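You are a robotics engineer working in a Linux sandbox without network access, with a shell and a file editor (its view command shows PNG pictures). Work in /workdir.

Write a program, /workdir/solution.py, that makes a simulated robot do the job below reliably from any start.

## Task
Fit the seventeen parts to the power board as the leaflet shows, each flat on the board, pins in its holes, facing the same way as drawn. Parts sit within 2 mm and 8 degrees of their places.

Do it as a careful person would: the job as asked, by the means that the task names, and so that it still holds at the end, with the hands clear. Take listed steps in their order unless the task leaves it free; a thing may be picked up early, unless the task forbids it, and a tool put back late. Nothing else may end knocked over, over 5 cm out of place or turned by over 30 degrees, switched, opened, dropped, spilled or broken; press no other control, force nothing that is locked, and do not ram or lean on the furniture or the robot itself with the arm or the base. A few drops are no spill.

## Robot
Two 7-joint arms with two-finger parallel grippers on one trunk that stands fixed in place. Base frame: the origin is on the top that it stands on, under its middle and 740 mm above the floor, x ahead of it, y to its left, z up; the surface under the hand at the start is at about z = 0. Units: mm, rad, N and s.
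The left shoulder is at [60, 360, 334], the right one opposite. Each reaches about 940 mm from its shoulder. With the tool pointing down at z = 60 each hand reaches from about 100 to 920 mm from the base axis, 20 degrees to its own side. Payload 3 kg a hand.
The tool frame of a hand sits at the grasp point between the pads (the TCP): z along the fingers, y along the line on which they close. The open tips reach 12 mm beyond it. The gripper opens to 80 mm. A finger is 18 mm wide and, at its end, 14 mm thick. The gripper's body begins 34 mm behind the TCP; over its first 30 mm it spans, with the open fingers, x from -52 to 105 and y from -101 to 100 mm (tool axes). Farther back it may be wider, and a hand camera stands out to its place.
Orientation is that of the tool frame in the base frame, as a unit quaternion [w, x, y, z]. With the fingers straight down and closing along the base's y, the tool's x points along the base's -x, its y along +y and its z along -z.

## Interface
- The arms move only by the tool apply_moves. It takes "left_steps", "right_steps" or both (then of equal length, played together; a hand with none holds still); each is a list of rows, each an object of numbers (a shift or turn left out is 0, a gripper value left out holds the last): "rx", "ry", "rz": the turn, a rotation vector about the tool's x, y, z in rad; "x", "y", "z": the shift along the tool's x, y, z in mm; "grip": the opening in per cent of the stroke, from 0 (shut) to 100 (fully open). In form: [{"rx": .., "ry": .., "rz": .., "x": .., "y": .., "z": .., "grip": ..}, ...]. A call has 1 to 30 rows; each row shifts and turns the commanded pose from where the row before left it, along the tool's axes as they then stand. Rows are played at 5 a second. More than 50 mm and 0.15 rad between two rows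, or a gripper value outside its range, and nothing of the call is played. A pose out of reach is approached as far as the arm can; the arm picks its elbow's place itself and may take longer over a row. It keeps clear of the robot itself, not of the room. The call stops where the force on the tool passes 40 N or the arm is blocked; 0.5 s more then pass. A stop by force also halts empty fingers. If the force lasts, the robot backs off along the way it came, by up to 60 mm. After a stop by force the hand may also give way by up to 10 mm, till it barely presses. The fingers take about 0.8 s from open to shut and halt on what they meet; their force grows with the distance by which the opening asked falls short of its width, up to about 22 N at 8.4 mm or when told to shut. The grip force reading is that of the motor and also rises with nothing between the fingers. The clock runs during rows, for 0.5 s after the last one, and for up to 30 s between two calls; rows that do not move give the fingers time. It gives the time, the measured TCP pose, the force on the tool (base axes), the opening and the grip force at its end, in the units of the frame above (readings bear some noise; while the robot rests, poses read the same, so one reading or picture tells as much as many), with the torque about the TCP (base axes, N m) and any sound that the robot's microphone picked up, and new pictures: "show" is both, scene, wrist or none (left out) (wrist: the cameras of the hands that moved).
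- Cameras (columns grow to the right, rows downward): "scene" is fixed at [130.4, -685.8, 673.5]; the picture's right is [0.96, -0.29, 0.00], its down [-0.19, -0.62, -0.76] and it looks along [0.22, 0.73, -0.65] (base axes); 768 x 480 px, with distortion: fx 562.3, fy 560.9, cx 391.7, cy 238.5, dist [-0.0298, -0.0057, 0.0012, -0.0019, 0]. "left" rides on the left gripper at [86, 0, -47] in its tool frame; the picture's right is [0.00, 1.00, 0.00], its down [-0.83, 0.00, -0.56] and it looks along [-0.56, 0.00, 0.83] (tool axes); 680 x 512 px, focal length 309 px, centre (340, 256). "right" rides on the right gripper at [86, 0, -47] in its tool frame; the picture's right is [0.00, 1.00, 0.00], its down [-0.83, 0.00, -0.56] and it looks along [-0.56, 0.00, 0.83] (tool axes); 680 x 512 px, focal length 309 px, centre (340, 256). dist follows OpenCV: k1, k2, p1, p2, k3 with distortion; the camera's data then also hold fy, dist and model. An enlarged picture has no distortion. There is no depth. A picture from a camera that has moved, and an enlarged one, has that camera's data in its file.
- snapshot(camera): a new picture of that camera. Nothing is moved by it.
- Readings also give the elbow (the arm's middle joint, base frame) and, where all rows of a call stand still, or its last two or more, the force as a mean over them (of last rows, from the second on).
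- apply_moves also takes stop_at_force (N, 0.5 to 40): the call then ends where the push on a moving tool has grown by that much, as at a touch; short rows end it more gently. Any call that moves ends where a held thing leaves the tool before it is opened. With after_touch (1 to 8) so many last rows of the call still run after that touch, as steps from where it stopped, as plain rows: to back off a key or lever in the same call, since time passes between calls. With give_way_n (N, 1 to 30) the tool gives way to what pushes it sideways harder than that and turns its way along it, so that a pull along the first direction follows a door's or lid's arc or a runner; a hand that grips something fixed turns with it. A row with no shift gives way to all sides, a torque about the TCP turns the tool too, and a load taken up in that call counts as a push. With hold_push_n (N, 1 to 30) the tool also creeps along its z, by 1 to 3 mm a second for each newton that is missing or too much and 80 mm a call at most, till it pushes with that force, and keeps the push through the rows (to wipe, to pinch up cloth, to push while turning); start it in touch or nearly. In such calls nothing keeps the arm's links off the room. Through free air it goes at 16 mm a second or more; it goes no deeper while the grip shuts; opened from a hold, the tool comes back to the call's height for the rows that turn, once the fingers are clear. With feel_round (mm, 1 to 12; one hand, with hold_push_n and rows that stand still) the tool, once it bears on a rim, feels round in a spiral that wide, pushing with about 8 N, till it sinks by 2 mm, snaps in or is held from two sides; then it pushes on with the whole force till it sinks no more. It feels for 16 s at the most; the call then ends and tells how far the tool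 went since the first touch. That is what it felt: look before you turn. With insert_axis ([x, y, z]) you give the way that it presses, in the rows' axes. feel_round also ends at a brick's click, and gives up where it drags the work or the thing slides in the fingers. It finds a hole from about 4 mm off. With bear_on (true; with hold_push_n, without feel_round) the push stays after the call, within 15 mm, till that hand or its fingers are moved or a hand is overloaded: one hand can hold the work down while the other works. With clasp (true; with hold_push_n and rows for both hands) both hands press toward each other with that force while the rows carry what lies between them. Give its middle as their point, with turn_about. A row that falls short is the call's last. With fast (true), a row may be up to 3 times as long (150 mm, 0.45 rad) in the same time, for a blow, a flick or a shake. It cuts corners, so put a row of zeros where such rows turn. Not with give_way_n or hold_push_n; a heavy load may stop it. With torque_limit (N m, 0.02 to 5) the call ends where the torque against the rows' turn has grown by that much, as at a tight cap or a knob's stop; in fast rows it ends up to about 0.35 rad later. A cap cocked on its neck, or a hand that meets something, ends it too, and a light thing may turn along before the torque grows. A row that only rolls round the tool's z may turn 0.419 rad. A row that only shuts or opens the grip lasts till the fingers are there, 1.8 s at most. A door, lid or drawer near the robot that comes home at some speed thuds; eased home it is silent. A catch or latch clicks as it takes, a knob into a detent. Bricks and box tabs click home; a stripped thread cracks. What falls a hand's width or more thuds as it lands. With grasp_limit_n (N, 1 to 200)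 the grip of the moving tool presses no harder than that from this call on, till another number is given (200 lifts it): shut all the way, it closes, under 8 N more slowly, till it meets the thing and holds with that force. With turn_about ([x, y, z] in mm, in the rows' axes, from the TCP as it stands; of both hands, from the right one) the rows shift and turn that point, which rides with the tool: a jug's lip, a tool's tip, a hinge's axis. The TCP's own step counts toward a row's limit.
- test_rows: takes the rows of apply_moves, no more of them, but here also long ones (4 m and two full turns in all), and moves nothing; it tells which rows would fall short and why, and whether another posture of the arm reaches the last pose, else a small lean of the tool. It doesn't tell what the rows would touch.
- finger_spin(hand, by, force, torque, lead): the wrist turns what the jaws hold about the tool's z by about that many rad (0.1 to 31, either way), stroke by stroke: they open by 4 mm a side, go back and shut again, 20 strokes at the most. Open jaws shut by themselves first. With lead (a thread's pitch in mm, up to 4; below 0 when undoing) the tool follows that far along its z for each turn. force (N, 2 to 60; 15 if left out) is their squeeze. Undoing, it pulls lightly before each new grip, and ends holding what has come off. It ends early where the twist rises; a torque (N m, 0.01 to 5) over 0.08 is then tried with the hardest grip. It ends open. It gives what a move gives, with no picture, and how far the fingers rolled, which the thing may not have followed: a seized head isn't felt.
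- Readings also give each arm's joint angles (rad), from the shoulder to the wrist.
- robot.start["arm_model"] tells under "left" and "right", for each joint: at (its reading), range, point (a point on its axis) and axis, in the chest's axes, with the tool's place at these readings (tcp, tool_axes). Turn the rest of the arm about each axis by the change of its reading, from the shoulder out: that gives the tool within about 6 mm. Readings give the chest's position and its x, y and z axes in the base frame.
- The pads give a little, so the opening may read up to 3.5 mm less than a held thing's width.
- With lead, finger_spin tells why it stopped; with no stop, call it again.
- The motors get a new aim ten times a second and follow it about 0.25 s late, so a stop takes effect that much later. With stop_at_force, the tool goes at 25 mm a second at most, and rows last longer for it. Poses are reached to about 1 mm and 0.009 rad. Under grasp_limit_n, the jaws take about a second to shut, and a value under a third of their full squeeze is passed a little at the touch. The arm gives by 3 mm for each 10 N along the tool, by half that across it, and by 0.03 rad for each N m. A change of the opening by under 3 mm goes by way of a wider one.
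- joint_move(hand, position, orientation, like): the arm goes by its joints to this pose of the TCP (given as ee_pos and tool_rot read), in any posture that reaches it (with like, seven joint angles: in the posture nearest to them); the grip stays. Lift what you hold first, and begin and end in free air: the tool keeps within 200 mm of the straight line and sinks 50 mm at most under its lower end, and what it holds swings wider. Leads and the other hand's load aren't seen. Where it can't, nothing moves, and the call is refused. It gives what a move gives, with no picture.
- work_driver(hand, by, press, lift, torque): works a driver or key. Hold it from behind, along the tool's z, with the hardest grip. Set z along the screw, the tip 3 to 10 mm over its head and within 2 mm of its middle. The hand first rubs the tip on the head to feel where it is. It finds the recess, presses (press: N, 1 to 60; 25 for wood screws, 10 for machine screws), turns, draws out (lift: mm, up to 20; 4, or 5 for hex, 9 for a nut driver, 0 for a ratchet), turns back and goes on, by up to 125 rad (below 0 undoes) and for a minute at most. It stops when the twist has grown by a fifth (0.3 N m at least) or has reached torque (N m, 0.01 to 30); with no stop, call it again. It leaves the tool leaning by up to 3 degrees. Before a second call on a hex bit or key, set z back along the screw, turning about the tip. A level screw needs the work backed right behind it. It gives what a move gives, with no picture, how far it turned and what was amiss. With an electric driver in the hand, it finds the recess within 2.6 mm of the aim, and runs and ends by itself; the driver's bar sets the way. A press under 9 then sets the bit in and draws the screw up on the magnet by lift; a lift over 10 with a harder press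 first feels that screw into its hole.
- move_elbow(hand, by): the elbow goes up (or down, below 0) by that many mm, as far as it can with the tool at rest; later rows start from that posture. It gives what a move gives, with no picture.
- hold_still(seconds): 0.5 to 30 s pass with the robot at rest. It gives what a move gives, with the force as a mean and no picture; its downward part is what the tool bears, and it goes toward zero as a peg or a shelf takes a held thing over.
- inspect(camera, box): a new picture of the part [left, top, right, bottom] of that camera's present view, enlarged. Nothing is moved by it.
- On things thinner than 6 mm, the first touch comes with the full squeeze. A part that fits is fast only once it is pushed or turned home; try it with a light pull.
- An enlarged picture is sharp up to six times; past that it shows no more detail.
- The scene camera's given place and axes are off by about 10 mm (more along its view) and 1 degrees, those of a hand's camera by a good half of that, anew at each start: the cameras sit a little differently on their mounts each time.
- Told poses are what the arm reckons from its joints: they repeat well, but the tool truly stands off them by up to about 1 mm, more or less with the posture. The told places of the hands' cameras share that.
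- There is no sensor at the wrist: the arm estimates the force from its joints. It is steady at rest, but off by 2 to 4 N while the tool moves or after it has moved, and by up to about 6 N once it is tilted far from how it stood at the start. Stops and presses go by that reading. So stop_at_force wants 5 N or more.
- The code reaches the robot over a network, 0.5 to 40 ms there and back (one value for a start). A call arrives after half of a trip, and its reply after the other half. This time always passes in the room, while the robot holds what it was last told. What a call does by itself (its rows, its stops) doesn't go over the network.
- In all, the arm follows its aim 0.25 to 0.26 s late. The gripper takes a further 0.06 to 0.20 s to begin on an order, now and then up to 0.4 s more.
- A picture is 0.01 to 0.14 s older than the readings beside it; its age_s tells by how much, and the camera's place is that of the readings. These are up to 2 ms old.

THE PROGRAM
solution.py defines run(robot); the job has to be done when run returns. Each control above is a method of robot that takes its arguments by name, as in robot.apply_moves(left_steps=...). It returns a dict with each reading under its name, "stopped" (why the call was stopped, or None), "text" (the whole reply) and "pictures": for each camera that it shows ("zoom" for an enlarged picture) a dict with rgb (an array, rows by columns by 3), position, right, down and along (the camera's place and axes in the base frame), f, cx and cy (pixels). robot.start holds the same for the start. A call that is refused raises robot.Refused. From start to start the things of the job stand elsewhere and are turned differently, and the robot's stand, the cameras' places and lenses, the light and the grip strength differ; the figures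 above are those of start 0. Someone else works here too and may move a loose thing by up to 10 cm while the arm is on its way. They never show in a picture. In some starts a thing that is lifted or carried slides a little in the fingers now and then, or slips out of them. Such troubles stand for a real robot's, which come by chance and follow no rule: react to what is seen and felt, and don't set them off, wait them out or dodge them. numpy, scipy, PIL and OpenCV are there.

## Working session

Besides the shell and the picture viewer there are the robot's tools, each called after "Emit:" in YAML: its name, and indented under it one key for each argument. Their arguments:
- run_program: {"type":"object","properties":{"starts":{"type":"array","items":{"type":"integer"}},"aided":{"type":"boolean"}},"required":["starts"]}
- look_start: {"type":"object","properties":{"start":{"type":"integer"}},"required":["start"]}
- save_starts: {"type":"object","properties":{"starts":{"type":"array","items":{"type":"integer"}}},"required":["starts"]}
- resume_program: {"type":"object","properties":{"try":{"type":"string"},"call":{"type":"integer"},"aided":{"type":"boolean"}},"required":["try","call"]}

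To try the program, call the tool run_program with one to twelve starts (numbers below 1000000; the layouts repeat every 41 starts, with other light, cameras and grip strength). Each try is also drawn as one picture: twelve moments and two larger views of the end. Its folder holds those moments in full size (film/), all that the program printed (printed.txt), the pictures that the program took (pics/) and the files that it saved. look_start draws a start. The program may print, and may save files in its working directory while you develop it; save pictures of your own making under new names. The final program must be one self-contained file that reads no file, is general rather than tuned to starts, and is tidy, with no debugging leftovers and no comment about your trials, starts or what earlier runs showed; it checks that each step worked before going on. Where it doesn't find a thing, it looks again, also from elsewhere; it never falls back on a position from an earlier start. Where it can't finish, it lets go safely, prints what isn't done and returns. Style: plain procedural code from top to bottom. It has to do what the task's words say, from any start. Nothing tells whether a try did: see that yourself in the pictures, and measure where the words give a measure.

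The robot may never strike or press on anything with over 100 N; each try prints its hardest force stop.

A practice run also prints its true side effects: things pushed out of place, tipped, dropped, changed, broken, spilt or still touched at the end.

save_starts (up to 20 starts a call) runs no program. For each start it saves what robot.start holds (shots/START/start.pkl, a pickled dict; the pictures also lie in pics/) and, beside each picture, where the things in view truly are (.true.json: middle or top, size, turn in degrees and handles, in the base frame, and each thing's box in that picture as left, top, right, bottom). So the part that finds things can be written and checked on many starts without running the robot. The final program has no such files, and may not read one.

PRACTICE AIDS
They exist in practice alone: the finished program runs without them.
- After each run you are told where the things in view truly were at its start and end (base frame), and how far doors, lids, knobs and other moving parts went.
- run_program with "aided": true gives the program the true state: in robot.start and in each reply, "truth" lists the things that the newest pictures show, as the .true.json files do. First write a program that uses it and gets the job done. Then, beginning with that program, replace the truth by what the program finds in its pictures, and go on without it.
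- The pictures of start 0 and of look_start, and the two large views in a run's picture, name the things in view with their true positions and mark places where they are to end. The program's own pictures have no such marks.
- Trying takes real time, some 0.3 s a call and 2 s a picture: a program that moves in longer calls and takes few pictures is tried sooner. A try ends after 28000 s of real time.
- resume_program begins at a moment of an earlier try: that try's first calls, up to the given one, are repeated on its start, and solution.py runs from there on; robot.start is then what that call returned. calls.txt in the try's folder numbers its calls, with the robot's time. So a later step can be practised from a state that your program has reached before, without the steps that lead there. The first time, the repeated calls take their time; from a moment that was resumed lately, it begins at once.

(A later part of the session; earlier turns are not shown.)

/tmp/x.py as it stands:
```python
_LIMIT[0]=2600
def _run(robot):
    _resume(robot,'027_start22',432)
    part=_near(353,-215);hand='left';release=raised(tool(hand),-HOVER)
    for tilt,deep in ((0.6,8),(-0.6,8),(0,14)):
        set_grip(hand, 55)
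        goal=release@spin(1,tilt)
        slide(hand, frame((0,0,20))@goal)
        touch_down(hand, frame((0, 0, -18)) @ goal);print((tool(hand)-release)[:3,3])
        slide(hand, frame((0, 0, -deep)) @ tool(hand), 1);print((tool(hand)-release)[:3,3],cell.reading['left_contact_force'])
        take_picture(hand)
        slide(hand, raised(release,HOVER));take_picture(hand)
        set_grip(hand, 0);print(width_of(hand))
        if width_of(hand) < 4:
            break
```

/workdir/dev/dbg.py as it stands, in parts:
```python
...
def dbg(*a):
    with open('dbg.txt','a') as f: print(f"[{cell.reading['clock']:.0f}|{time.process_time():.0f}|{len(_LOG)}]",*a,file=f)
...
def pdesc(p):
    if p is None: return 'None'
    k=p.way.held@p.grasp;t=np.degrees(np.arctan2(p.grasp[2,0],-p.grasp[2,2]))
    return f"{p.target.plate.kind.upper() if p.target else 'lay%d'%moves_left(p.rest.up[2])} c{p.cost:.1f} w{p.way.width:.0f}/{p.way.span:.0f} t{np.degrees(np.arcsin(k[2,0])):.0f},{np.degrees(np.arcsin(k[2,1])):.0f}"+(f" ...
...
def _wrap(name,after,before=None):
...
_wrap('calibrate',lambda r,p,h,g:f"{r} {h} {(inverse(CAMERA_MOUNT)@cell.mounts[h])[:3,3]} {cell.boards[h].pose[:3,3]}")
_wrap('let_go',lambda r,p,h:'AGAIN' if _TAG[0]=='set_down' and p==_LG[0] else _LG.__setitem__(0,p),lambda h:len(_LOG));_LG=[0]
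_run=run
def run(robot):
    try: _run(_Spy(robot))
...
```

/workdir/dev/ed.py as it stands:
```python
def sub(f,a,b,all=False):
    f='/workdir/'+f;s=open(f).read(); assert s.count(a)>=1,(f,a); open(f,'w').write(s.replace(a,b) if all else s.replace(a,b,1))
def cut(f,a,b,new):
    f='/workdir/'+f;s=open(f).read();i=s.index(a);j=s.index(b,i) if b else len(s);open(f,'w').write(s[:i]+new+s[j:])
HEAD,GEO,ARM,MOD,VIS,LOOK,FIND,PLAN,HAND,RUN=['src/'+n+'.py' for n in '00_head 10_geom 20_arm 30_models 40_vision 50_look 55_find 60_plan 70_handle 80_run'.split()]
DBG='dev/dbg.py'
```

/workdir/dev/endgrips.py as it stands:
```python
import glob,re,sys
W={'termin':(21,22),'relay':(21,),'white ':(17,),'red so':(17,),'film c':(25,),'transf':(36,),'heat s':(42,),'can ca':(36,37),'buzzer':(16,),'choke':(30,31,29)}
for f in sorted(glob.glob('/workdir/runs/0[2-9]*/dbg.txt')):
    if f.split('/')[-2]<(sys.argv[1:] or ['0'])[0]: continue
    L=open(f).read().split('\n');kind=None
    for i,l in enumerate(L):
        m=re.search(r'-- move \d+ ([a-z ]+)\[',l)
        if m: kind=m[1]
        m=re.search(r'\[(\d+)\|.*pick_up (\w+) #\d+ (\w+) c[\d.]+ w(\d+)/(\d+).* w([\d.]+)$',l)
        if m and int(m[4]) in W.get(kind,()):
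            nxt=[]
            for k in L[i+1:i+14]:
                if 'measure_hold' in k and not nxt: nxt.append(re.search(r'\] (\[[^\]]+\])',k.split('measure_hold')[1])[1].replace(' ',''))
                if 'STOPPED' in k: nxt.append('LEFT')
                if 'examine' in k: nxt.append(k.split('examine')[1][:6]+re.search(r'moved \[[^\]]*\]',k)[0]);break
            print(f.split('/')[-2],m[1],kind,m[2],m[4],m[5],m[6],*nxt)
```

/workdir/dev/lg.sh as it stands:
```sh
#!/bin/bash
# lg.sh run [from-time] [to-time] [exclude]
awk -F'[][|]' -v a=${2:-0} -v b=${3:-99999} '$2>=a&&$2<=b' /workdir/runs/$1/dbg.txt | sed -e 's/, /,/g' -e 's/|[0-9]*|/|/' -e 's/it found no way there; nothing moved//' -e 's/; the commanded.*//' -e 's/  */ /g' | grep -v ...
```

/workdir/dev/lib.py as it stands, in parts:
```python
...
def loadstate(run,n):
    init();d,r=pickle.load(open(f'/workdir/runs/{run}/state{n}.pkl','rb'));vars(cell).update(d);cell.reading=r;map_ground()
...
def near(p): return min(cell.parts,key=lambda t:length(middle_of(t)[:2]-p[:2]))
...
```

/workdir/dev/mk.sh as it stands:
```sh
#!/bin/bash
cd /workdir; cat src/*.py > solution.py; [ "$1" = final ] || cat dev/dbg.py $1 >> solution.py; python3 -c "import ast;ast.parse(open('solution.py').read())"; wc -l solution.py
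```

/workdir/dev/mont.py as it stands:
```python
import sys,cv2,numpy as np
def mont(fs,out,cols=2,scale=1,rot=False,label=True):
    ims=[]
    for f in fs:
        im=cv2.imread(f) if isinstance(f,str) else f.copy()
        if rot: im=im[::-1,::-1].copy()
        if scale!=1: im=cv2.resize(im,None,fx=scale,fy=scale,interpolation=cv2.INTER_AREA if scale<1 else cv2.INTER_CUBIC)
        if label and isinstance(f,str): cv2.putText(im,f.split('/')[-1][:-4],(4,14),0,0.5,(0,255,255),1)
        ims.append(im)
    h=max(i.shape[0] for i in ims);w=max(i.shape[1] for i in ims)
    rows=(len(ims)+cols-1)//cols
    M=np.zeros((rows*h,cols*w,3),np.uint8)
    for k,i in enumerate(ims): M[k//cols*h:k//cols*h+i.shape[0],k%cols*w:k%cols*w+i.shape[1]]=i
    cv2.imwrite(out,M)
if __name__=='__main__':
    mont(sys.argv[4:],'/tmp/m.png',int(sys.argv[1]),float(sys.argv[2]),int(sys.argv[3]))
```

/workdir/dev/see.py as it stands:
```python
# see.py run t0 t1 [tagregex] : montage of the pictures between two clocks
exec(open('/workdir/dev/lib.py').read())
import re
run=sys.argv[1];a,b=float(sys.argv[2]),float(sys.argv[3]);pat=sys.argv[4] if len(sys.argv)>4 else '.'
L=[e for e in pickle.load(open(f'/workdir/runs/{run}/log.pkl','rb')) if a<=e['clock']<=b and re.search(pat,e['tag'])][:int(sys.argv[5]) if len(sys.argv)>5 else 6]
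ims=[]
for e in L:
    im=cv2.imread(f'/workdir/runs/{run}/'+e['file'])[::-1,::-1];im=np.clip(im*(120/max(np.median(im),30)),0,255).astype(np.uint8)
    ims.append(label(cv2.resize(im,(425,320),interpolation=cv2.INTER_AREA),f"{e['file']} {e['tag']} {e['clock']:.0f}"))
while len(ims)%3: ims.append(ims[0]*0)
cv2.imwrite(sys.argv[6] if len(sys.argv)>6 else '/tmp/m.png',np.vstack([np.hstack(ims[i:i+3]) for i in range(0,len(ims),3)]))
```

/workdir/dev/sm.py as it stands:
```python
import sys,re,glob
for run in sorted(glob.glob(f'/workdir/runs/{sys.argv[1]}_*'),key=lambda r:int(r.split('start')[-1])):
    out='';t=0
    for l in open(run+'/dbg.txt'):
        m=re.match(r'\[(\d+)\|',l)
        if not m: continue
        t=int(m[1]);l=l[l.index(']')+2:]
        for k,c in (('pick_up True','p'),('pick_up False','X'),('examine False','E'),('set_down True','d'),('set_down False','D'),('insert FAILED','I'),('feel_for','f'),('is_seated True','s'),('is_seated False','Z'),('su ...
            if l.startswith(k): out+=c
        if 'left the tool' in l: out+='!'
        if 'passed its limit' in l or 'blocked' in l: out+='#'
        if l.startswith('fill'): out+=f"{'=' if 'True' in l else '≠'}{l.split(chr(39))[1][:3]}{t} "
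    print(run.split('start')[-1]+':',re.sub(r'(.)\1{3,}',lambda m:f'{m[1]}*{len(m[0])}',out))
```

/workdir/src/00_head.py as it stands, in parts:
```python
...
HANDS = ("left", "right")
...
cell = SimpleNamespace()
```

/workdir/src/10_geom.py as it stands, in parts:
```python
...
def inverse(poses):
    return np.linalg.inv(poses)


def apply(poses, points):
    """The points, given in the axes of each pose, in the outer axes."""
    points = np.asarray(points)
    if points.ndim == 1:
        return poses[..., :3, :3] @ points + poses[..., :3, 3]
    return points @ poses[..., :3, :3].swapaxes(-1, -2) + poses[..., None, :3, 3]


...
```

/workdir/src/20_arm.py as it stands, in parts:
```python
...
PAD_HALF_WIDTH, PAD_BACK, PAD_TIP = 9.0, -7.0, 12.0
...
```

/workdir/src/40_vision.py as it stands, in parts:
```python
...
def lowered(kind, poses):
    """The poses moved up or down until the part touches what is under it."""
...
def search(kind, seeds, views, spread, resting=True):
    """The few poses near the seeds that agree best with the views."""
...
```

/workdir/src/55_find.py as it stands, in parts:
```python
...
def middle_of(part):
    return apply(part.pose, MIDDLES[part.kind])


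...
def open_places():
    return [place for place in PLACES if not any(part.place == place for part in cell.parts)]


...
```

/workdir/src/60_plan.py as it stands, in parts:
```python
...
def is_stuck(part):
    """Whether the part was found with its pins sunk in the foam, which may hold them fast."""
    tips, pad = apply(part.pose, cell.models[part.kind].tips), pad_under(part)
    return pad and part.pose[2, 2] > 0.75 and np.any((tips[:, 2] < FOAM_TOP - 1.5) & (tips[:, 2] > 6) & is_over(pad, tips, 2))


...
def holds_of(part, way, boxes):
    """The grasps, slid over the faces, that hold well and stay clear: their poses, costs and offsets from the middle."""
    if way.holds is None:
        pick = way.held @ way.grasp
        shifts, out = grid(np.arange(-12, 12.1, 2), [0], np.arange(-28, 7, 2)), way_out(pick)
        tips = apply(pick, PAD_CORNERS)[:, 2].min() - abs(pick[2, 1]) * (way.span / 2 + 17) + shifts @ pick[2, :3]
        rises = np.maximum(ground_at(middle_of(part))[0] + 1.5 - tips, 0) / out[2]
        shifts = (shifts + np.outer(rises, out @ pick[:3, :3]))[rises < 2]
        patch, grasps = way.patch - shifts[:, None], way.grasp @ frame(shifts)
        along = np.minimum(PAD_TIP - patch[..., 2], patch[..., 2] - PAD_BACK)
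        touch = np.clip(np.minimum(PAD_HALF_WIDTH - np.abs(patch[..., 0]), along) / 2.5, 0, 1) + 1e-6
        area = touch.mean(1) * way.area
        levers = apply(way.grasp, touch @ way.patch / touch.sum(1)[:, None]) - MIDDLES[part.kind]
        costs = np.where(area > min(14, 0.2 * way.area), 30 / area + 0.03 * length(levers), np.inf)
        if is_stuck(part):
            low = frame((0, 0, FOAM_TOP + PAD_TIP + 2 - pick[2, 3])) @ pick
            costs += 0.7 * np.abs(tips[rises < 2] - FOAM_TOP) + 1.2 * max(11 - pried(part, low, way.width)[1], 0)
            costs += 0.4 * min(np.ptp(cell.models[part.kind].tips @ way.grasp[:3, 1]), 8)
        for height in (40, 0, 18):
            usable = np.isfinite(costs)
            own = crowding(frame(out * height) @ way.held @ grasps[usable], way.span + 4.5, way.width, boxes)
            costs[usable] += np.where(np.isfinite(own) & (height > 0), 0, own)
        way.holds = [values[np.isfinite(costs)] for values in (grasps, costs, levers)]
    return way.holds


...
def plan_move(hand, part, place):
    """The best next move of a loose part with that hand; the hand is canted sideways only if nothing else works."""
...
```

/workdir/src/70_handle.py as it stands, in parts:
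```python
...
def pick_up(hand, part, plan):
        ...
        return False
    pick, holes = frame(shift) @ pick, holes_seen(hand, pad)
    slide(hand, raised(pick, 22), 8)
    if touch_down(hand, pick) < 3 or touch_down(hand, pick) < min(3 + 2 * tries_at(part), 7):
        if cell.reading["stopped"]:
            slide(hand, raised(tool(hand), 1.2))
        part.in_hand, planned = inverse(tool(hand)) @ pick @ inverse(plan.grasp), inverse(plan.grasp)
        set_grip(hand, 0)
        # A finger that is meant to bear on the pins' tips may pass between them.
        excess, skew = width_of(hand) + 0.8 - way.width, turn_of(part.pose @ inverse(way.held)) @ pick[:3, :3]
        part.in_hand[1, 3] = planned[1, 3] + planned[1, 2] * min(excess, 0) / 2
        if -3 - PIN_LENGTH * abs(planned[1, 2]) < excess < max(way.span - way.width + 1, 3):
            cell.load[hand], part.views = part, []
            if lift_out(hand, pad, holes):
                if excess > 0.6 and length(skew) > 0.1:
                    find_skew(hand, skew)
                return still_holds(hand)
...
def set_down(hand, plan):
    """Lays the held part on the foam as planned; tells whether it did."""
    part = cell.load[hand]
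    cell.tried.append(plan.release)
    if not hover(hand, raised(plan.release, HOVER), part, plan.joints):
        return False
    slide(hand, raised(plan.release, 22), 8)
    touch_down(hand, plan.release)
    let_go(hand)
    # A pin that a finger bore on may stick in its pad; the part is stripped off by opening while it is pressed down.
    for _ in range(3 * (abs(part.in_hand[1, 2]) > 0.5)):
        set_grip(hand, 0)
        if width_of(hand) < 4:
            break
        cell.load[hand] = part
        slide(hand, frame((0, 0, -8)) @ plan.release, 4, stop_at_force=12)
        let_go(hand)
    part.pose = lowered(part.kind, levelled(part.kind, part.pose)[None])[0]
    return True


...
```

View /tmp/m.png

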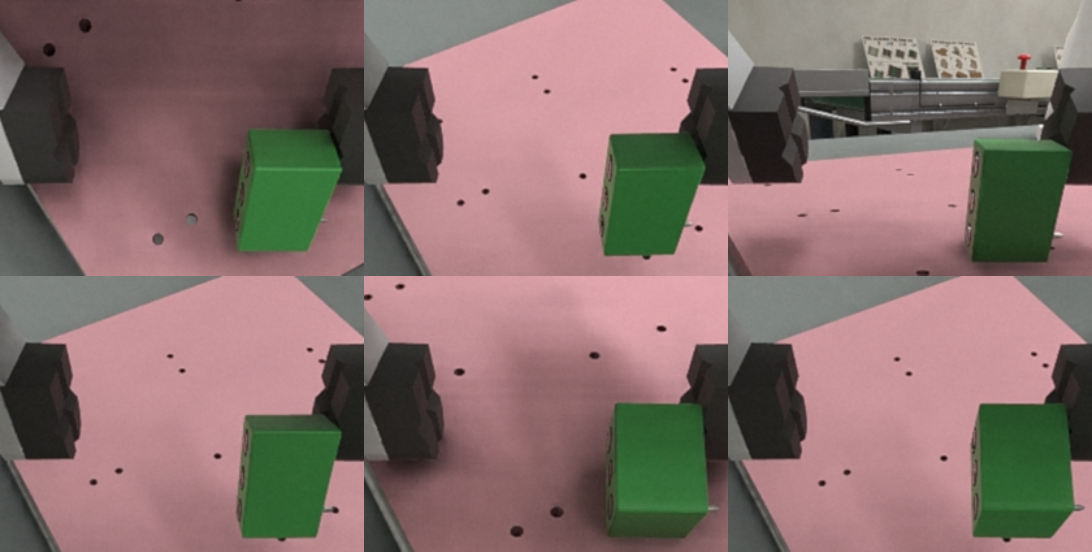

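```bash
cd /workdir; cat > /tmp/e.py <<'EOF'
exec(open('/workdir/dev/ed.py').read())
cut(HAND,"    # A pin that a finger bore on may stick","    part.pose = lowered(","")
sub(PLAN,'''        if is_stuck(part):
            low =''','''        # A pin that a finger bears on may pierce its pad and stick there.
        pins = apply(inverse(grasps), cell.models[part.kind].tips)
        beside = np.maximum(np.abs(pins[..., 0]) - PAD_HALF_WIDTH, pins[..., 2] - PAD_TIP).min(1)
        costs += np.clip(1.6 - beside, 0, 1) * 7 * (abs(way.grasp[2, 1]) > 0.5)
        if is_stuck(part):
            low =''')
sub(HAND,"# A finger that is meant to bear on the pins' tips may pass between them.","# The planned width takes in pins that the finger passes by.")
cut(DBG,"_wrap('let_go'","_run=run\n","")
EOF
python3 /tmp/e.py; cat > /tmp/t.py <<'EOF'
exec(open('/workdir/dev/lib.py').read())
import re,subprocess
from multiprocessing import Pool
C=[l.split()[:2] for l in subprocess.run('python3 dev/endgrips.py 026',shell=True,capture_output=True,text=True).stdout.strip().split('\n') if l<'028']
def one(c):
    run,t=c;last=None
    for l in open(f'runs/{run}/dbg.txt'):
        m=re.search(r'\[(\d+)\|.*-- move (\d+) [a-z ]+\[(-?\d+), (-?\d+)',l)
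        if m and int(m[1])<int(t): last=m
    loadstate(run,int(last[2]));p=near(np.array([int(last[3]),int(last[4])]));pl=[q for q in open_places() if q[0]==p.kind][0]
    out=[]
    for h in HANDS:
        q=plan_move(h,p,pl);s=pdesc(q)
        if q and abs(q.grasp[2,1])>.5:
            pins=apply(inverse(q.grasp),cell.models[p.kind].tips);s+=' END%.1f'%np.maximum(np.abs(pins[...,0])-9,pins[...,2]-12).min()
        out.append(s)
    return f"{run} {t} {p.kind[:6]} {middle_of(p).round()} {out}"
for r in Pool(2).map(one,C,1): print(r)
EOF
python3 /tmp/t.py
```

```text
026_start13 384 termin [408. -15.   9.] ['lay2 c20.3 w22/22 t-11,-3>-11 END2.5', 'lay2 c20.3 w22/22 t11,3>11 END2.5']
026_start14 376 termin [233. 390.   7.] ['lay2 c21.1 w22/22 t37,0>34 END1.8', 'lay2 c28.0 w23/27 t-23,-0>-23']
026_start14 586 termin [150. 225.   6.] ['lay2 c20.4 w22/22 t45,-0>45 END3.3', 'lay2 c21.9 w23/23 t34,0>34']
026_start14 1250 can ca [ 226. -372.   11.] ['lay2 c24.9 w22/22 t41,0>41', 'lay2 c19.3 w37/37 t54,0>-34 END1.8']
026_start16 667 red so [ 316. -226.    8.] ['lay2 c21.6 w17/17 t-13,0>-11 END1.8', 'lay2 c22.8 w17/17 t13,-0>11 END1.8']
026_start16 1270 film c [ 207. -217.    7.] ['lay2 c21.2 w25/25 t28,-0>22 END2.2', 'lay2 c19.7 w25/25 t28,-0>22 END2.2']
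026_start16 1732 heat s [196. 217.  18.] ['lay2 c20.2 w42/42 t36,10>48 END2.5', 'lay2 c22.8 w42/42 t47,10>-15 END2.2']
026_start17 950 film c [ 220. -329.    6.] ['lay2 c22.6 w26/26 t29,0>30', 'lay2 c21.5 w25/25 t38,1>38 END3.7']
027_start15 321 white  [ 429. -266.    6.] ['lay2 c20.5 w17/17 t-3,-13>0 END2.0', 'lay2 c20.4 w17/17 t-3,-13>0 END2.0']
027_start18 503 termin [ 223. -106.    7.] ['lay2 c21.9 w22/22 t38,0>38 END4.6', 'lay2 c21.9 w22/22 t38,0>38 END4.6']
027_start20 402 termin [ 408. -257.    7.] ['lay2 c19.4 w22/22 t-8,-1>-7 END2.4', 'lay2 c18.8 w22/22 t8,1>8 END2.4']
027_start21 462 termin [175. 209.   7.] ['lay2 c19.2 w22/22 t42,1>41 END2.9', 'lay2 c21.4 w22/22 t42,1>41 END2.9']
027_start22 474 termin [406. 242.   7.] ['lay2 c19.7 w22/22 t-18,1>-19 END1.6', 'lay2 c19.7 w22/22 t-18,1>-19 END1.6']
027_start22 514 termin [453.   0.  12.] ['lay2 c18.8 w22/22 t7,0>7 END2.0', 'lay2 c19.0 w22/22 t7,0>7 END2.0']
```

```bash
cd /workdir; echo "_LIMIT[0]=2400" > /tmp/x.py; dev/mk.sh /tmp/x.py
```

```text
2223 solution.py
```

Emit:
run_program:
  starts: [18,20,23,24,25,26]
  aided: true

```text
start 18: the program ran to its end; ended at 1381 s after 1084 calls; force stops 0; side effects: none; picture: runs/033_start18/film.png
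truly, at the start (base frame, mm): heat sink middle [208.0, -62.0, 7.0], turned 163.0 degrees; heat sink middle [338.0, -208.0, 20.0], turned 31.0 degrees; transformer middle [179.0, -260.0, 18.0], turned 64.0 degrees; striped relay middle [439.0, -4.0, 11.0], turned -1.0 degrees; striped relay middle [177.0, -46.0, 11.0], turned -94.0 degrees; striped relay middle [382.0, 20.0, 11.0], turned -108.0 degrees; terminal block middle [285.0, -216.0, 12.0], turned -78.0 degrees; terminal block middle [221.0, -108.0, 7.0], turned -19.0 degrees; terminal block middle [428.0, -305.0, 7.0], turned -123.0 degrees; ring choke middle [426.0, -470.0, 15.0], turned -88.0 degrees; film capacitor middle [419.0, -699.0, 6.0], turned 140.0 degrees; film capacitor middle [184.0, -469.0, 6.0], turned 86.0 degrees; round buzzer middle [364.0, -770.0, 8.0], turned 159.0 degrees; wide white socket middle [323.0, -527.0, 9.0], turned -6.0 degrees; small red socket middle [406.0, -410.0, 5.0], turned 91.0 degrees; leaflet middle [582.0, -333.0, 133.0], turned -92.0 degrees
truly, at the end (base frame, mm): heat sink middle [363.0, -346.0, 41.0], turned -90.0 degrees; heat sink middle [363.0, -292.0, 41.0], turned -89.0 degrees; transformer middle [361.0, -402.0, 37.0], turned -90.0 degrees; striped relay middle [312.0, -288.0, 30.0], turned -90.0 degrees; striped relay middle [312.0, -364.0, 30.0], turned -90.0 degrees; striped relay middle [312.0, -326.0, 30.0], turned -90.0 degrees; terminal block middle [263.0, -288.0, 30.0], turned -89.0 degrees; terminal block middle [263.0, -364.0, 30.0], turned -90.0 degrees; terminal block middle [263.0, -326.0, 30.0], turned -90.0 degrees; can capacitor middle [364.0, -455.0, 38.0], turned -89.0 degrees; can capacitor middle [324.0, -477.0, 38.0],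 turned -89.0 degrees; ring choke middle [312.0, -402.0, 35.0], turned -90.0 degrees; film capacitor middle [267.0, -434.0, 32.0], turned -90.0 degrees; film capacitor middle [267.0, -402.0, 32.0], turned 90.0 degrees; round buzzer middle [315.0, -438.0, 28.0], turned -89.0 degrees; wide white socket middle [286.0, -475.0, 28.0], turned 91.0 degrees
All seventeen parts are fitted.
1381 156 253

start 20: the program ran to its end; ended at 2400 s after 1840 calls; force stops 0; side effects: none; picture: runs/033_start20/film.png
truly, at the start (base frame, mm): heat sink middle [348.0, 13.0, 7.0], turned 161.0 degrees; transformer middle [192.0, -281.0, 13.0], turned 88.0 degrees; striped relay middle [233.0, -199.0, 8.0], turned 174.0 degrees; striped relay middle [260.0, -26.0, 11.0], turned -19.0 degrees; striped relay middle [429.0, -114.0, 11.0], turned -124.0 degrees; terminal block middle [408.0, -255.0, 7.0], turned -180.0 degrees; terminal block middle [187.0, -409.0, 7.0], turned -127.0 degrees; can capacitor middle [180.0, -651.0, 11.0], turned -22.0 degrees; can capacitor middle [380.0, -748.0, 11.0], turned 0.0 degrees; ring choke middle [210.0, -629.0, 15.0], turned 137.0 degrees; film capacitor middle [412.0, -562.0, 6.0], turned -38.0 degrees; film capacitor middle [320.0, -730.0, 26.0], turned -163.0 degrees; round buzzer middle [419.0, -476.0, 8.0], turned -136.0 degrees; wide white socket middle [304.0, -533.0, 9.0], turned -128.0 degrees; small red socket middle [415.0, -663.0, 5.0], turned 86.0 degrees; pink kitting pad middle [331.0, -132.0, 9.0], turned -93.0 degrees
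truly, at the end (base frame, mm): heat sink middle [363.0, -292.0, 41.0], turned -90.0 degrees; heat sink middle [363.0, -346.0, 41.0], turned -90.0 degrees; transformer middle [361.0, -402.0, 37.0], turned -90.0 degrees; striped relay middle [312.0, -364.0, 30.0], turned -89.0 degrees; striped relay middle [312.0, -288.0, 30.0], turned -89.0 degrees; striped relay middle [312.0, -326.0, 30.0], turned -90.0 degrees; terminal block middle [263.0, -364.0, 30.0], turned -90.0 degrees; terminal block middle [263.0, -326.0, 30.0], turned -90.0 degrees; terminal block middle [263.0, -288.0, 30.0], turned 92.0 degrees; can capacitor middle [364.0, -455.0, 38.0], turned -90.0 degrees; can capacitor middle [324.0, -477.0, 38.0], turned -89.0 degrees; ring choke middle [312.0, -402.0, 35.0], turned -89.0 degrees; film capacitor middle [267.0, -434.0, 32.0], turned 90.0 degrees; film capacitor middle [267.0, -402.0, 32.0], turned 91.0 degrees; round buzzer middle [315.0, -438.0, 28.0], turned -91.0 degrees; wide white socket middle [286.0, -475.0, 28.0], turned -89.0 degrees
limit
2400 511 472

start 23: the program ran to its end; ended at 1538 s after 1268 calls; force stops 0; side effects: none; picture: runs/033_start23/film.png
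truly, at the start (base frame, mm): heat sink middle [205.0, 146.0, 7.0], turned -161.0 degrees; heat sink middle [355.0, 376.0, 17.0], turned -14.0 degrees; transformer middle [178.0, 370.0, 18.0], turned 37.0 degrees; striped relay middle [420.0, 311.0, 11.0], turned 23.0 degrees; striped relay middle [183.0, 292.0, 11.0], turned -110.0 degrees; striped relay middle [413.0, 77.0, 11.0], turned -90.0 degrees; terminal block middle [295.0, 443.0, 7.0], turned 32.0 degrees; terminal block middle [433.0, 212.0, 7.0], turned -68.0 degrees; terminal block middle [413.0, 154.0, 7.0], turned 92.0 degrees; can capacitor middle [445.0, -279.0, 11.0], turned -141.0 degrees; can capacitor middle [266.0, -160.0, 32.0], turned -63.0 degrees; ring choke middle [316.0, -353.0, 15.0], turned 101.0 degrees; film capacitor middle [209.0, -224.0, 6.0], turned 149.0 degrees; film capacitor middle [205.0, 52.0, 13.0], turned 91.0 degrees; round buzzer middle [305.0, -135.0, 8.0], turned -124.0 degrees; wide white socket middle [183.0, -3.0, 9.0], turned 165.0 degrees
truly, at the end (base frame, mm): heat sink middle [363.0, 54.0, 41.0], turned -90.0 degrees; heat sink middle [363.0, 108.0, 41.0], turned -90.0 degrees; transformer middle [361.0, -2.0, 37.0], turned -90.0 degrees; striped relay middle [312.0, 74.0, 30.0], turned -90.0 degrees; striped relay middle [312.0, 112.0, 30.0], turned -90.0 degrees; striped relay middle [312.0, 36.0, 30.0], turned -90.0 degrees; terminal block middle [263.0, 112.0, 30.0], turned -91.0 degrees; terminal block middle [263.0, 36.0, 30.0], turned -90.0 degrees; terminal block middle [263.0, 74.0, 30.0], turned -90.0 degrees; can capacitor middle [364.0, -55.0, 38.0], turned -87.0 degrees; can capacitor middle [324.0, -77.0, 38.0], turned -90.0 degrees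; ring choke middle [312.0, -2.0, 35.0], turned -90.0 degrees; film capacitor middle [267.0, -34.0, 32.0], turned -90.0 degrees; film capacitor middle [267.0, -2.0, 32.0], turned 90.0 degrees; round buzzer middle [315.0, -38.0, 28.0], turned -87.0 degrees; wide white socket middle [286.0, -75.0, 28.0], turned -90.0 degrees
All seventeen parts are fitted.
1538 159 288

start 24: the program ran to its end; ended at 1523 s after 1307 calls; force stops 0; side effects: none; picture: runs/033_start24/film.png
truly, at the start (base frame, mm): heat sink middle [169.0, 153.0, 7.0], turned -10.0 degrees; heat sink middle [428.0, 272.0, 13.0], turned 97.0 degrees; transformer middle [431.0, 41.0, 18.0], turned 12.0 degrees; striped relay middle [300.0, 177.0, 8.0], turned 60.0 degrees; striped relay middle [202.0, 66.0, 11.0], turned 179.0 degrees; striped relay middle [215.0, 349.0, 8.0], turned 154.0 degrees; terminal block middle [457.0, 276.0, 7.0], turned -132.0 degrees; terminal block middle [220.0, 217.0, 7.0], turned 61.0 degrees; terminal block middle [410.0, 66.0, 7.0], turned -26.0 degrees; can capacitor middle [159.0, -236.0, 11.0], turned 2.0 degrees; can capacitor middle [393.0, -339.0, 11.0], turned 8.0 degrees; ring choke middle [329.0, -136.0, 15.0], turned 49.0 degrees; film capacitor middle [416.0, -230.0, 6.0], turned -59.0 degrees; film capacitor middle [217.0, -312.0, 9.0], turned -164.0 degrees; round buzzer middle [222.0, -234.0, 8.0], turned -170.0 degrees; wide white socket middle [184.0, -66.0, 9.0], turned 136.0 degrees
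truly, at the end (base frame, mm): heat sink middle [363.0, 108.0, 41.0], turned -89.0 degrees; heat sink middle [363.0, 54.0, 41.0], turned -90.0 degrees; transformer middle [361.0, -2.0, 37.0], turned -90.0 degrees; striped relay middle [312.0, 74.0, 30.0], turned -90.0 degrees; striped relay middle [312.0, 112.0, 30.0], turned -89.0 degrees; striped relay middle [312.0, 36.0, 30.0], turned -90.0 degrees; terminal block middle [263.0, 74.0, 30.0], turned -90.0 degrees; terminal block middle [263.0, 36.0, 30.0], turned -90.0 degrees; terminal block middle [263.0, 112.0, 30.0], turned -90.0 degrees; can capacitor middle [324.0, -77.0, 38.0], turned -91.0 degrees; can capacitor middle [364.0, -55.0, 38.0], turned -92.0 degrees; ring choke middle [312.0, -2.0, 35.0], turned 90.0 degrees; film capacitor middle [267.0, -2.0, 32.0], turned 90.0 degrees; film capacitor middle [267.0, -34.0, 32.0], turned 91.0 degrees; round buzzer middle [315.0, -38.0, 28.0], turned -93.0 degrees; wide white socket middle [286.0, -75.0, 28.0], turned -90.0 degrees
All seventeen parts are fitted.
1523 175 288

start 25: the program ran to its end; ended at 1390 s after 1153 calls; force stops 0; side effects: none; picture: runs/033_start25/film.png
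truly, at the start (base frame, mm): heat sink middle [270.0, 309.0, 25.0], turned -173.0 degrees; heat sink middle [327.0, 357.0, 16.0], turned -114.0 degrees; transformer middle [195.0, 263.0, 18.0], turned 111.0 degrees; striped relay middle [221.0, 85.0, 11.0], turned 155.0 degrees; striped relay middle [419.0, 245.0, 11.0], turned -135.0 degrees; striped relay middle [191.0, -69.0, 11.0], turned -87.0 degrees; terminal block middle [299.0, 144.0, 11.0], turned 5.0 degrees; terminal block middle [171.0, 218.0, 7.0], turned 39.0 degrees; terminal block middle [433.0, 308.0, 7.0], turned 116.0 degrees; can capacitor middle [433.0, -65.0, 11.0], turned 125.0 degrees; can capacitor middle [184.0, -290.0, 11.0], turned -72.0 degrees; ring choke middle [420.0, -140.0, 15.0], turned 147.0 degrees; film capacitor middle [197.0, -230.0, 6.0], turned 177.0 degrees; film capacitor middle [195.0, -125.0, 6.0], turned -162.0 degrees; round buzzer middle [462.0, -268.0, 8.0], turned -159.0 degrees; wide white socket middle [407.0, -284.0, 7.0], turned 108.0 degrees
truly, at the end (base frame, mm): heat sink middle [363.0, 58.0, 41.0], turned -90.0 degrees; heat sink middle [363.0, 4.0, 41.0], turned -90.0 degrees; transformer middle [361.0, -52.0, 37.0], turned -90.0 degrees; striped relay middle [312.0, 24.0, 30.0], turned -90.0 degrees; striped relay middle [312.0, 62.0, 30.0], turned -90.0 degrees; striped relay middle [312.0, -14.0, 30.0], turned -90.0 degrees; terminal block middle [263.0, 24.0, 30.0], turned -90.0 degrees; terminal block middle [263.0, -14.0, 30.0], turned -90.0 degrees; terminal block middle [263.0, 62.0, 30.0], turned -90.0 degrees; can capacitor middle [364.0, -105.0, 38.0], turned -91.0 degrees; can capacitor middle [324.0, -127.0, 38.0], turned -87.0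 degrees; ring choke middle [312.0, -52.0, 35.0], turned 90.0 degrees; film capacitor middle [267.0, -84.0, 32.0], turned -90.0 degrees; film capacitor middle [267.0, -52.0, 32.0], turned -90.0 degrees; round buzzer middle [315.0, -88.0, 28.0], turned -92.0 degrees; wide white socket middle [286.0, -125.0, 28.0], turned 90.0 degrees
All seventeen parts are fitted.
1390 142 262

start 26: the program ran to its end; ended at 1727 s after 1353 calls; force stops 0; side effects: none; picture: runs/033_start26/film.png
truly, at the start (base frame, mm): heat sink middle [200.0, 243.0, 7.0], turned 179.0 degrees; heat sink middle [221.0, 89.0, 7.0], turned 35.0 degrees; transformer middle [325.0, 329.0, 18.0], turned -92.0 degrees; striped relay middle [207.0, 24.0, 11.0], turned 102.0 degrees; striped relay middle [422.0, 150.0, 11.0], turned -17.0 degrees; striped relay middle [166.0, -98.0, 11.0], turned 107.0 degrees; terminal block middle [160.0, -18.0, 7.0], turned 41.0 degrees; terminal block middle [202.0, 285.0, 7.0], turned -36.0 degrees; terminal block middle [179.0, -138.0, 7.0], turned -76.0 degrees; can capacitor middle [207.0, -122.0, 11.0], turned -90.0 degrees; can capacitor middle [421.0, -28.0, 11.0], turned 90.0 degrees; ring choke middle [195.0, -303.0, 15.0], turned 133.0 degrees; film capacitor middle [291.0, -240.0, 6.0], turned -2.0 degrees; film capacitor middle [177.0, -417.0, 6.0], turned 45.0 degrees; round buzzer middle [364.0, -274.0, 22.0], turned -172.0 degrees; wide white socket middle [330.0, -443.0, 9.0], turned -90.0 degrees
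truly, at the end (base frame, mm): heat sink middle [363.0, -46.0, 41.0], turned -90.0 degrees; heat sink middle [363.0, 8.0, 41.0], turned -90.0 degrees; transformer middle [361.0, -102.0, 37.0], turned -90.0 degrees; striped relay middle [312.0, 12.0, 30.0], turned -90.0 degrees; striped relay middle [312.0, -26.0, 30.0], turned -90.0 degrees; striped relay middle [312.0, -64.0, 30.0], turned -90.0 degrees; terminal block middle [263.0, -64.0, 30.0], turned -90.0 degrees; terminal block middle [263.0, 12.0, 30.0], turned -91.0 degrees; terminal block middle [263.0, -26.0, 30.0], turned -90.0 degrees; can capacitor middle [364.0, -155.0, 38.0], turned -93.0 degrees; can capacitor middle [324.0, -177.0, 38.0], turned -92.0 degrees; ring choke middle [312.0, -102.0, 35.0], turned 90.0 degrees; film capacitor middle [267.0, -134.0, 32.0], turned 90.0 degrees; film capacitor middle [267.0, -102.0, 32.0], turned -90.0 degrees; round buzzer middle [315.0, -138.0, 28.0], turned 87.0 degrees; wide white socket middle [286.0, -175.0, 28.0], turned -90.0 degrees
All seventeen parts are fitted.
1727 212 294
```

```bash
cd /workdir; python3 dev/sm.py 033; grep -h STOPPED runs/033_*/dbg.txt | cut -c1-150
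```

```text
18: Vpfffs=buz232 pRRs=whi278 pdps=red356 ssspdps=ter457 pdpsps=ter571 pdpsps=ter678 ssspfhs=rel741 ps=rel775 ps=rel814 s*6ps=cho868 pRs=fil918 ps=fil968 s*6ps=tra1012 psps=can1087 pfs=can1147 s*9pRRRdpfs=hea1274 pdps=hea1355 s*17
20: VpRspfs=buz267 pRfs=whi319 ps=red369 Zssps=ter415 pdpsps=ter522 Xpdpsps=ter658 sssps=rel707 ps=rel741 pdpZps=rel861 ZZZssZX=ter976 =rel982 s*6pRRs=cho1040 hpsps=fil1130 pdps=fil1206 s*5Zpdpfsps=tra1325 ps=can1371 pdpfZ=can1463 sZsZZsssZXpdps=hea1597 pfs=hea1656 ZsZZZssZsZsZZZssZ=red1788 pRRfs=ter1840 ps=rel1878 RsssZEs*7ZZsssZ=can1965 VE*4VEE
23: Vpspsps=buz253 Epdps=whi348 pRRdps=red441 ssspdps=ter545 pdpspRs=ter673 pdpsps=ter788 ssspZ=rel825 ps=rel862 ps=rel896 s*6ps=cho952 pdps=fil1025 pRRdps=fil1112 s*6ps=tra1146 ps=can1203 pdpspffhIfs=can1376 s*9ps=hea1429 pdps=hea1512 s*17
24: Vpfs=buz211 pdps=whi296 pdps=red369 ssspdps=ter456 pdps=ter533 pdpsps=ter642 sssps=rel683 pdps=rel780 XEpdpZ=rel907 s*6ps=cho950 pdps=fil1022 pdps=fil1103 s*6pdps=tra1198 pdps=can1280 ps=can1332 s*9pdps=hea1417 pdpfs=hea1498 s*17
25: Vpdps=buz225 ps=whi265 ps=red310 ssspdps=ter391 pdpspRs=ter516 pdpsps=ter628 sssps=rel673 ps=rel717 ps=rel755 s*6ps=cho795 pdps=fil869 pRdps=fil959 s*6ps=tra1020 pfs=can1080 pdpIsps=can1209 s*9pRRs=hea1266 pdps=hea1365 s*17
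26: Vpd!Xhhps=buz285 pdps=whi369 pdpRRs=red476 ssspdps=ter563 pdps=ter663 pdpsps=ter780 sssps=rel827 pfs=rel881 ps=rel929 s*6ps=cho979 ps=fil1024 pdpfs=fil1116 s*6ps=tra1166 pdps=can1257 p!DpdpRswpfs=can1465 s*9!Xpdps=hea1600 pdps=hea1699 s*17
[222|57|42] STOPPED 161 apply_moves stopped in row 27 (left hand): the held thing left the tool; the commanded pose is now the measured one
[1298|151|228] STOPPED 1032 joint_move stopped (left hand): the held thing left the tool; the commanded pose is now the measured one
[1501|184|257] STOPPED 1174 apply_moves stopped in row 2 (left hand): the held thing left the tool; the commanded pose is now the measured one
```

```bash
cd /workdir; dev/lg.sh 033_start20 860 990 "fit_holes|holes_seen|measure" 150; echo ...; dev/lg.sh 033_start20 1656 2000 "fit_holes|holes_seen|measure|touch|press" 140
```

```text
[861|167] is_seated True [0.47,0.24] ERR[1.5,0.4,0.7]t0y0
[861|167] fill ==== True ('relay',-16,-3)
[871|170] is_seated False [0.23,0.14] ERR[-0.1,-1.9,0.1]t0y1
[876|172] examine True r termin[265,-365,33]t9y-89 q0.48 l13 moved [2.0,9.0] ERR[2.0,-1.1,1.2]t9y1
[876|172] is_seated False [0.27,0.17] ERR[-0.8,-1.9,0.1]t0y1
[890|176] examine True r termin[263,-327,32]t1y-89 q0.41 l12 moved [1.0,1.0] ERR[0.1,-1.0,0.2]t1y1
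[890|176] is_seated False [0.24,0.14] ERR[-1.4,-1.9,0.0]t0y0
[899|178] examine True r termin[264,-287,33]t2y-88 q0.52 l13 moved [1.0,2.0] ERR[0.9,1.0,0.8]t2y1
[899|178] is_seated True [0.33,0.22] ERR[-0.8,-1.0,0.1]t0y1
[899|178] is_seated True [0.32,0.19] ERR[-0.1,-1.0,0.1]t0y0
[899|178] is_seated False [0.27,0.18] ERR[-1.4,-1.0,0.0]t0y1
[905|180] examine True r relay[313,-288,33]t3y-90 q0.44 l62 moved [1.0,3.0] ERR[0.8,-0.4,1.1]t3y0
[905|180] check_board 6
[905|180] -- move 736 termin[265,-365,33]t9y-89
[924|184] examine True r termin[264,-364,33]t2y-91 q0.45 l14 moved [2.0,8.0] ERR[0.9,0.1,0.5]t2y-1
[924|184] -- move 748 termin[264,-287,33]t2y-88
[943|188] examine True r termin[265,-288,33]t4y-89 q0.35 l11 moved [2.0,3.0] ERR[2.3,-0.2,1.0]t4y0
[953|189] pick_up False #760 BOARD c5.8 w13/13 t53,-3>56 l-0 q[-0.25] w27.2
[953|189] -- move 766 termin[265,-288,33]t4y-89
[976|193] examine True l termin[263,-288,33]t1y-89 q0.72 l11 moved [3.0,3.0] ERR[-0.1,0.5,0.3]t1y-0
[976|193] fill ==== True ('terminal block',-92,-52)
[976|193] -- move 780 relay[313,-288,33]t3y-90
[982|195] examine True l relay[312,-288,33]t2y-91 q0.61 l62 moved [1.0,3.0] ERR[-0.1,0.0,0.4]t2y-1
[982|195] fill ==== True ('relay',-92,-3)
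[990|198] is_seated True [0.61,0.51] ERR[-0.0,0.4,0.2]t0y-0
[990|198] is_seated True [0.6,0.51] ERR[0.1,0.4,0.1]t0y-0
[990|198] is_seated True [0.6,0.51] ERR[0.3,0.4,0.1]t0y-1
[990|198] is_seated True [0.59,0.36] ERR[0.1,0.2,0.1]t0y-0
[990|198] is_seated True [0.58,0.35] ERR[-0.0,0.2,0.2]t0y-1
[990|198] is_seated True [0.64,0.4] ERR[0.3,0.2,0.1]t0y-0
[990|198] check_board 9
[990|198] -- move 795 choke[211,-630,17]t0y139
...
[1656|325] is_seated True [0.22,0.18] ERR[-0.5,1.2,0.8]t0y1
[1656|325] fill ==== True ('heat sink',-34,48)
[1667|328] is_seated False [0.24,0.14] ERR[-0.1,-1.9,0.1]t0y1
[1683|332] examine True r termin[263,-365,33]t1y-90 q0.58 l5 moved [1.0,2.0] ERR[0.2,-1.0,0.3]t1y0
[1683|332] is_seated True [0.36,0.25] ERR[-0.8,-1.9,0.1]t0y1
[1683|332] is_seated False [0.26,0.17] ERR[-1.4,-1.9,0.0]t0y0
[1698|335] examine True r termin[264,-287,32]t0y-90 q0.60 l17 moved [1.0,2.0] ERR[1.2,0.6,0.2]t0y-1
[1698|335] is_seated False [-0.06,-0.07] ERR[-1.4,-0.1,-0.4]t0y1
[1715|339] examine True r heat s[364,-291,43]t1y-90 q0.25 l9 moved [1.0,1.0] ERR[0.6,0.7,-0.2]t1y0
[1715|339] is_seated False [0.08,0.07] ERR[-0.4,-0.1,-0.3]t0y1
[1724|341] examine True r heat s[364,-345,43]t1y-89 q0.34 l13 moved [2.0,1.0] ERR[0.9,0.6,-0.6]t1y1
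[1724|341] is_seated True [0.36,0.16] ERR[-0.8,-1.0,0.1]t0y1
[1724|341] is_seated True [0.39,0.21] ERR[-0.1,-1.0,0.1]t0y0
[1724|341] is_seated False [0.51,0.33] ERR[-1.4,-1.0,0.0]t0y1
[1730|343] examine True r relay[312,-286,33]t0y-90 q0.62 l68 moved [2.0,2.0] ERR[0.2,2.3,0.4]t0y0
[1730|343] check_board 15
[1738|346] is_seated True [0.55,0.54] ERR[0.6,-1.8,0.1]t0y0
[1738|346] is_seated False [0.21,0.19] ERR[0.5,-0.1,0.6]t0y1
[1744|348] examine True r transf[361,-401,40]t3y-90 q0.44 l47 moved [0.0,2.0] ERR[-0.2,0.6,0.8]t3y0
[1744|348] is_seated True [0.49,0.49] ERR[1.1,-1.8,0.2]t0y1
[1744|348] is_seated False [0.24,0.13] ERR[1.5,-0.1,0.0]t0y1
[1751|350] examine True r can ca[366,-454,40]t2y-87 q0.50 l44 moved [2.0,9.0] ERR[1.8,1.0,0.0]t2y3
[1751|350] is_seated False [0.17,0.07] ERR[1.9,-0.8,-0.1]t0y0
[1757|352] examine True r can ca[325,-477,40]t3y-87 q0.48 l24 moved [1.0,0.0] ERR[1.1,0.1,0.0]t3y2
[1757|352] is_seated False [0.23,0.24] 
[1768|355] examine True r red so[258,-474,30]t2y94 q0.47 l14 moved [1.0,4.0] 
[1768|355] is_seated True [0.38,0.37] ERR[1.8,-1.4,0.2]t0y0
[1768|355] is_seated True [0.31,0.32] ERR[1.2,-0.9,-0.2]t0y2
[1768|355] is_seated False [0.08,0.06] ERR[0.6,-1.0,-0.9]t0y0
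[1776|357] examine True r choke[312,-402,37]t3y-87 q0.31 l99 moved [2.0,4.0] ERR[0.5,-0.5,-0.5]t3y2
[1776|357] check_board 14
[1776|357] -- move 1438 red so[258,-474,30]t2y94
[1788|360] examine True r red so[259,-475,31]t4y-93 q0.52 l19 moved [1.0,9.0] 
[1788|360] fill ==== True ('red socket',95,-58)
[1788|360] -- move 1448 termin[264,-287,32]t0y-90
[1795|362] examine True r termin[264,-288,33]t2y88 q0.48 l17 moved [1.0,178.0] ERR[0.9,0.3,0.5]t2y177
[1813|364] find_skew [-3. -2. 14.] [-1.5,0.2,0.4,1.4,-1.4,2.0]
[1813|364] pick_up True #1455 BOARD c19.7 w13/18 t11,-0>11 l-0 q[0.57] w12.4
[1813|365] plan_end BOARD c8.6 w13/13 t10,2>12 l-0
[1813|365] low_way NONE
[1816|365] REFUSED 1473 joint_move right [-0.82,0.08,1.28,2.74,2.07,0.12,-1.0] [0.11,0.11,0.61,2.71,2.28,-0.39,-3.13] [333.0,-265.0,114.0]
[1816|365] REFUSED 1474 joint_move right [-0.82,0.08,1.28,2.74,2.07,0.12,-1.0] [-0.35,0.09,0.94,2.73,2.18,-0.13,-2.06] [369.0,-247.0,104.0]
[1835|367] feel_for_holes [ 0.5 2.1 -4.3] F[-0.3,2.8,2.7] it sank and bears again,or is held fro
[1840|369] is_seated True [0.7,0.69] ERR[-0.3,1.1,0.6]t0y179
[1840|369] fill ==== True ('terminal block',-92,-52)
[1840|369] -- move 1490 relay[312,-286,33]t0y-90
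[1851|371] examine True r relay[312,-286,33]t0y-90 q0.59 l62 moved [0.0,0.0] ERR[0.2,2.4,0.4]t0y0
[1866|372] pick_up True #1498 BOARD c3.6 w15/16 t-0,0>-0 l0 q[0.43] w15.2
[1866|373] plan_end BOARD c1.7 w16/16 t-1,0>-0 l0
[1878|377] is_seated True [0.53,0.29] ERR[0.5,0.6,1.1]t0y0
[1878|377] fill ==== True ('relay',-92,-3)
[1879|377] REFUSED 1525 joint_move right [-0.54,-0.01,0.92,2.62,2.38,-0.36,-1.96] [0.82,-0.2,-0.49,2.67,0.0,0.93,0.33] [387.0,-232.0,182.0]
[1891|380] is_seated True [0.51,0.39] ERR[-0.1,-1.9,0.1]t0y1
[1891|380] is_seated True [0.5,0.37] ERR[-0.8,-1.9,0.1]t0y1
[1891|380] is_seated True [0.39,0.35] ERR[-1.4,-1.9,0.0]t0y179
[1891|380] is_seated False [0.01,0.0] ERR[-1.4,-0.1,-0.4]t0y1
[1904|384] look_again [ 364. -291. 43.] 16 new []
[1904|384] examine False r heat s[364,-291,43]t1y-90 q0.06 l0 moved [0.0,0.0] ERR[0.6,0.7,-0.2]t1y0
[1904|384] is_seated True [0.2,0.16] ERR[-0.4,-0.1,-0.3]t0y1
[1904|384] is_seated True [0.54,0.36] ERR[-0.8,-1.0,0.1]t0y1
[1904|384] is_seated True [0.53,0.34] ERR[-0.1,-1.0,0.1]t0y0
[1904|384] is_seated True [0.5,0.33] ERR[-1.4,-1.0,0.0]t0y0
[1904|384] check_board 16
[1933|387] is_seated True [0.63,0.63] ERR[0.6,-1.8,0.1]t0y0
[1933|387] is_seated True [0.32,0.26] ERR[0.5,-0.1,0.6]t0y1
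[1933|387] is_seated True [0.6,0.59] ERR[1.1,-1.8,0.2]t0y1
[1933|387] is_seated False [0.29,0.16] ERR[1.5,-0.1,0.0]t0y1
[1939|389] examine True r can ca[365,-455,41]t3y-76 q0.50 l56 moved [2.0,11.0] ERR[1.0,0.5,1.1]t3y14
[1939|389] is_seated False [0.27,0.17] ERR[1.9,-0.8,-0.1]t0y0
[1946|391] examine True r can ca[324,-477,41]t4y-90 q0.40 l43 moved [1.0,3.0] ERR[-0.4,-0.2,0.4]t4y-1
[1946|391] is_seated True [0.34,0.35] 
[1946|391] is_seated True [0.36,0.36] ERR[1.8,-1.4,0.2]t0y0
[1946|391] is_seated True [0.49,0.49] ERR[1.2,-0.9,-0.2]t0y2
[1946|391] is_seated False [0.19,0.18] ERR[0.6,-1.0,-0.9]t0y0
[1958|394] examine True r choke[314,-402,37]t3y-88 q0.33 l91 moved [2.0,5.0] ERR[2.1,0.5,-0.2]t3y1
[1958|394] check_board 15
[1958|394] -- move 1578 can ca[365,-455,41]t3y-76
[1965|396] examine True r can ca[364,-455,41]t5y-87 q0.45 l46 moved [1.0,12.0] ERR[0.4,-0.3,0.5]t5y3
[1965|396] fill ==== True ('can capacitor',75,49)
```

```bash
cd /workdir; python3 dev/see.py 033_start20 1656 1790 "check|examine" 12
```

```text
(no output)
```

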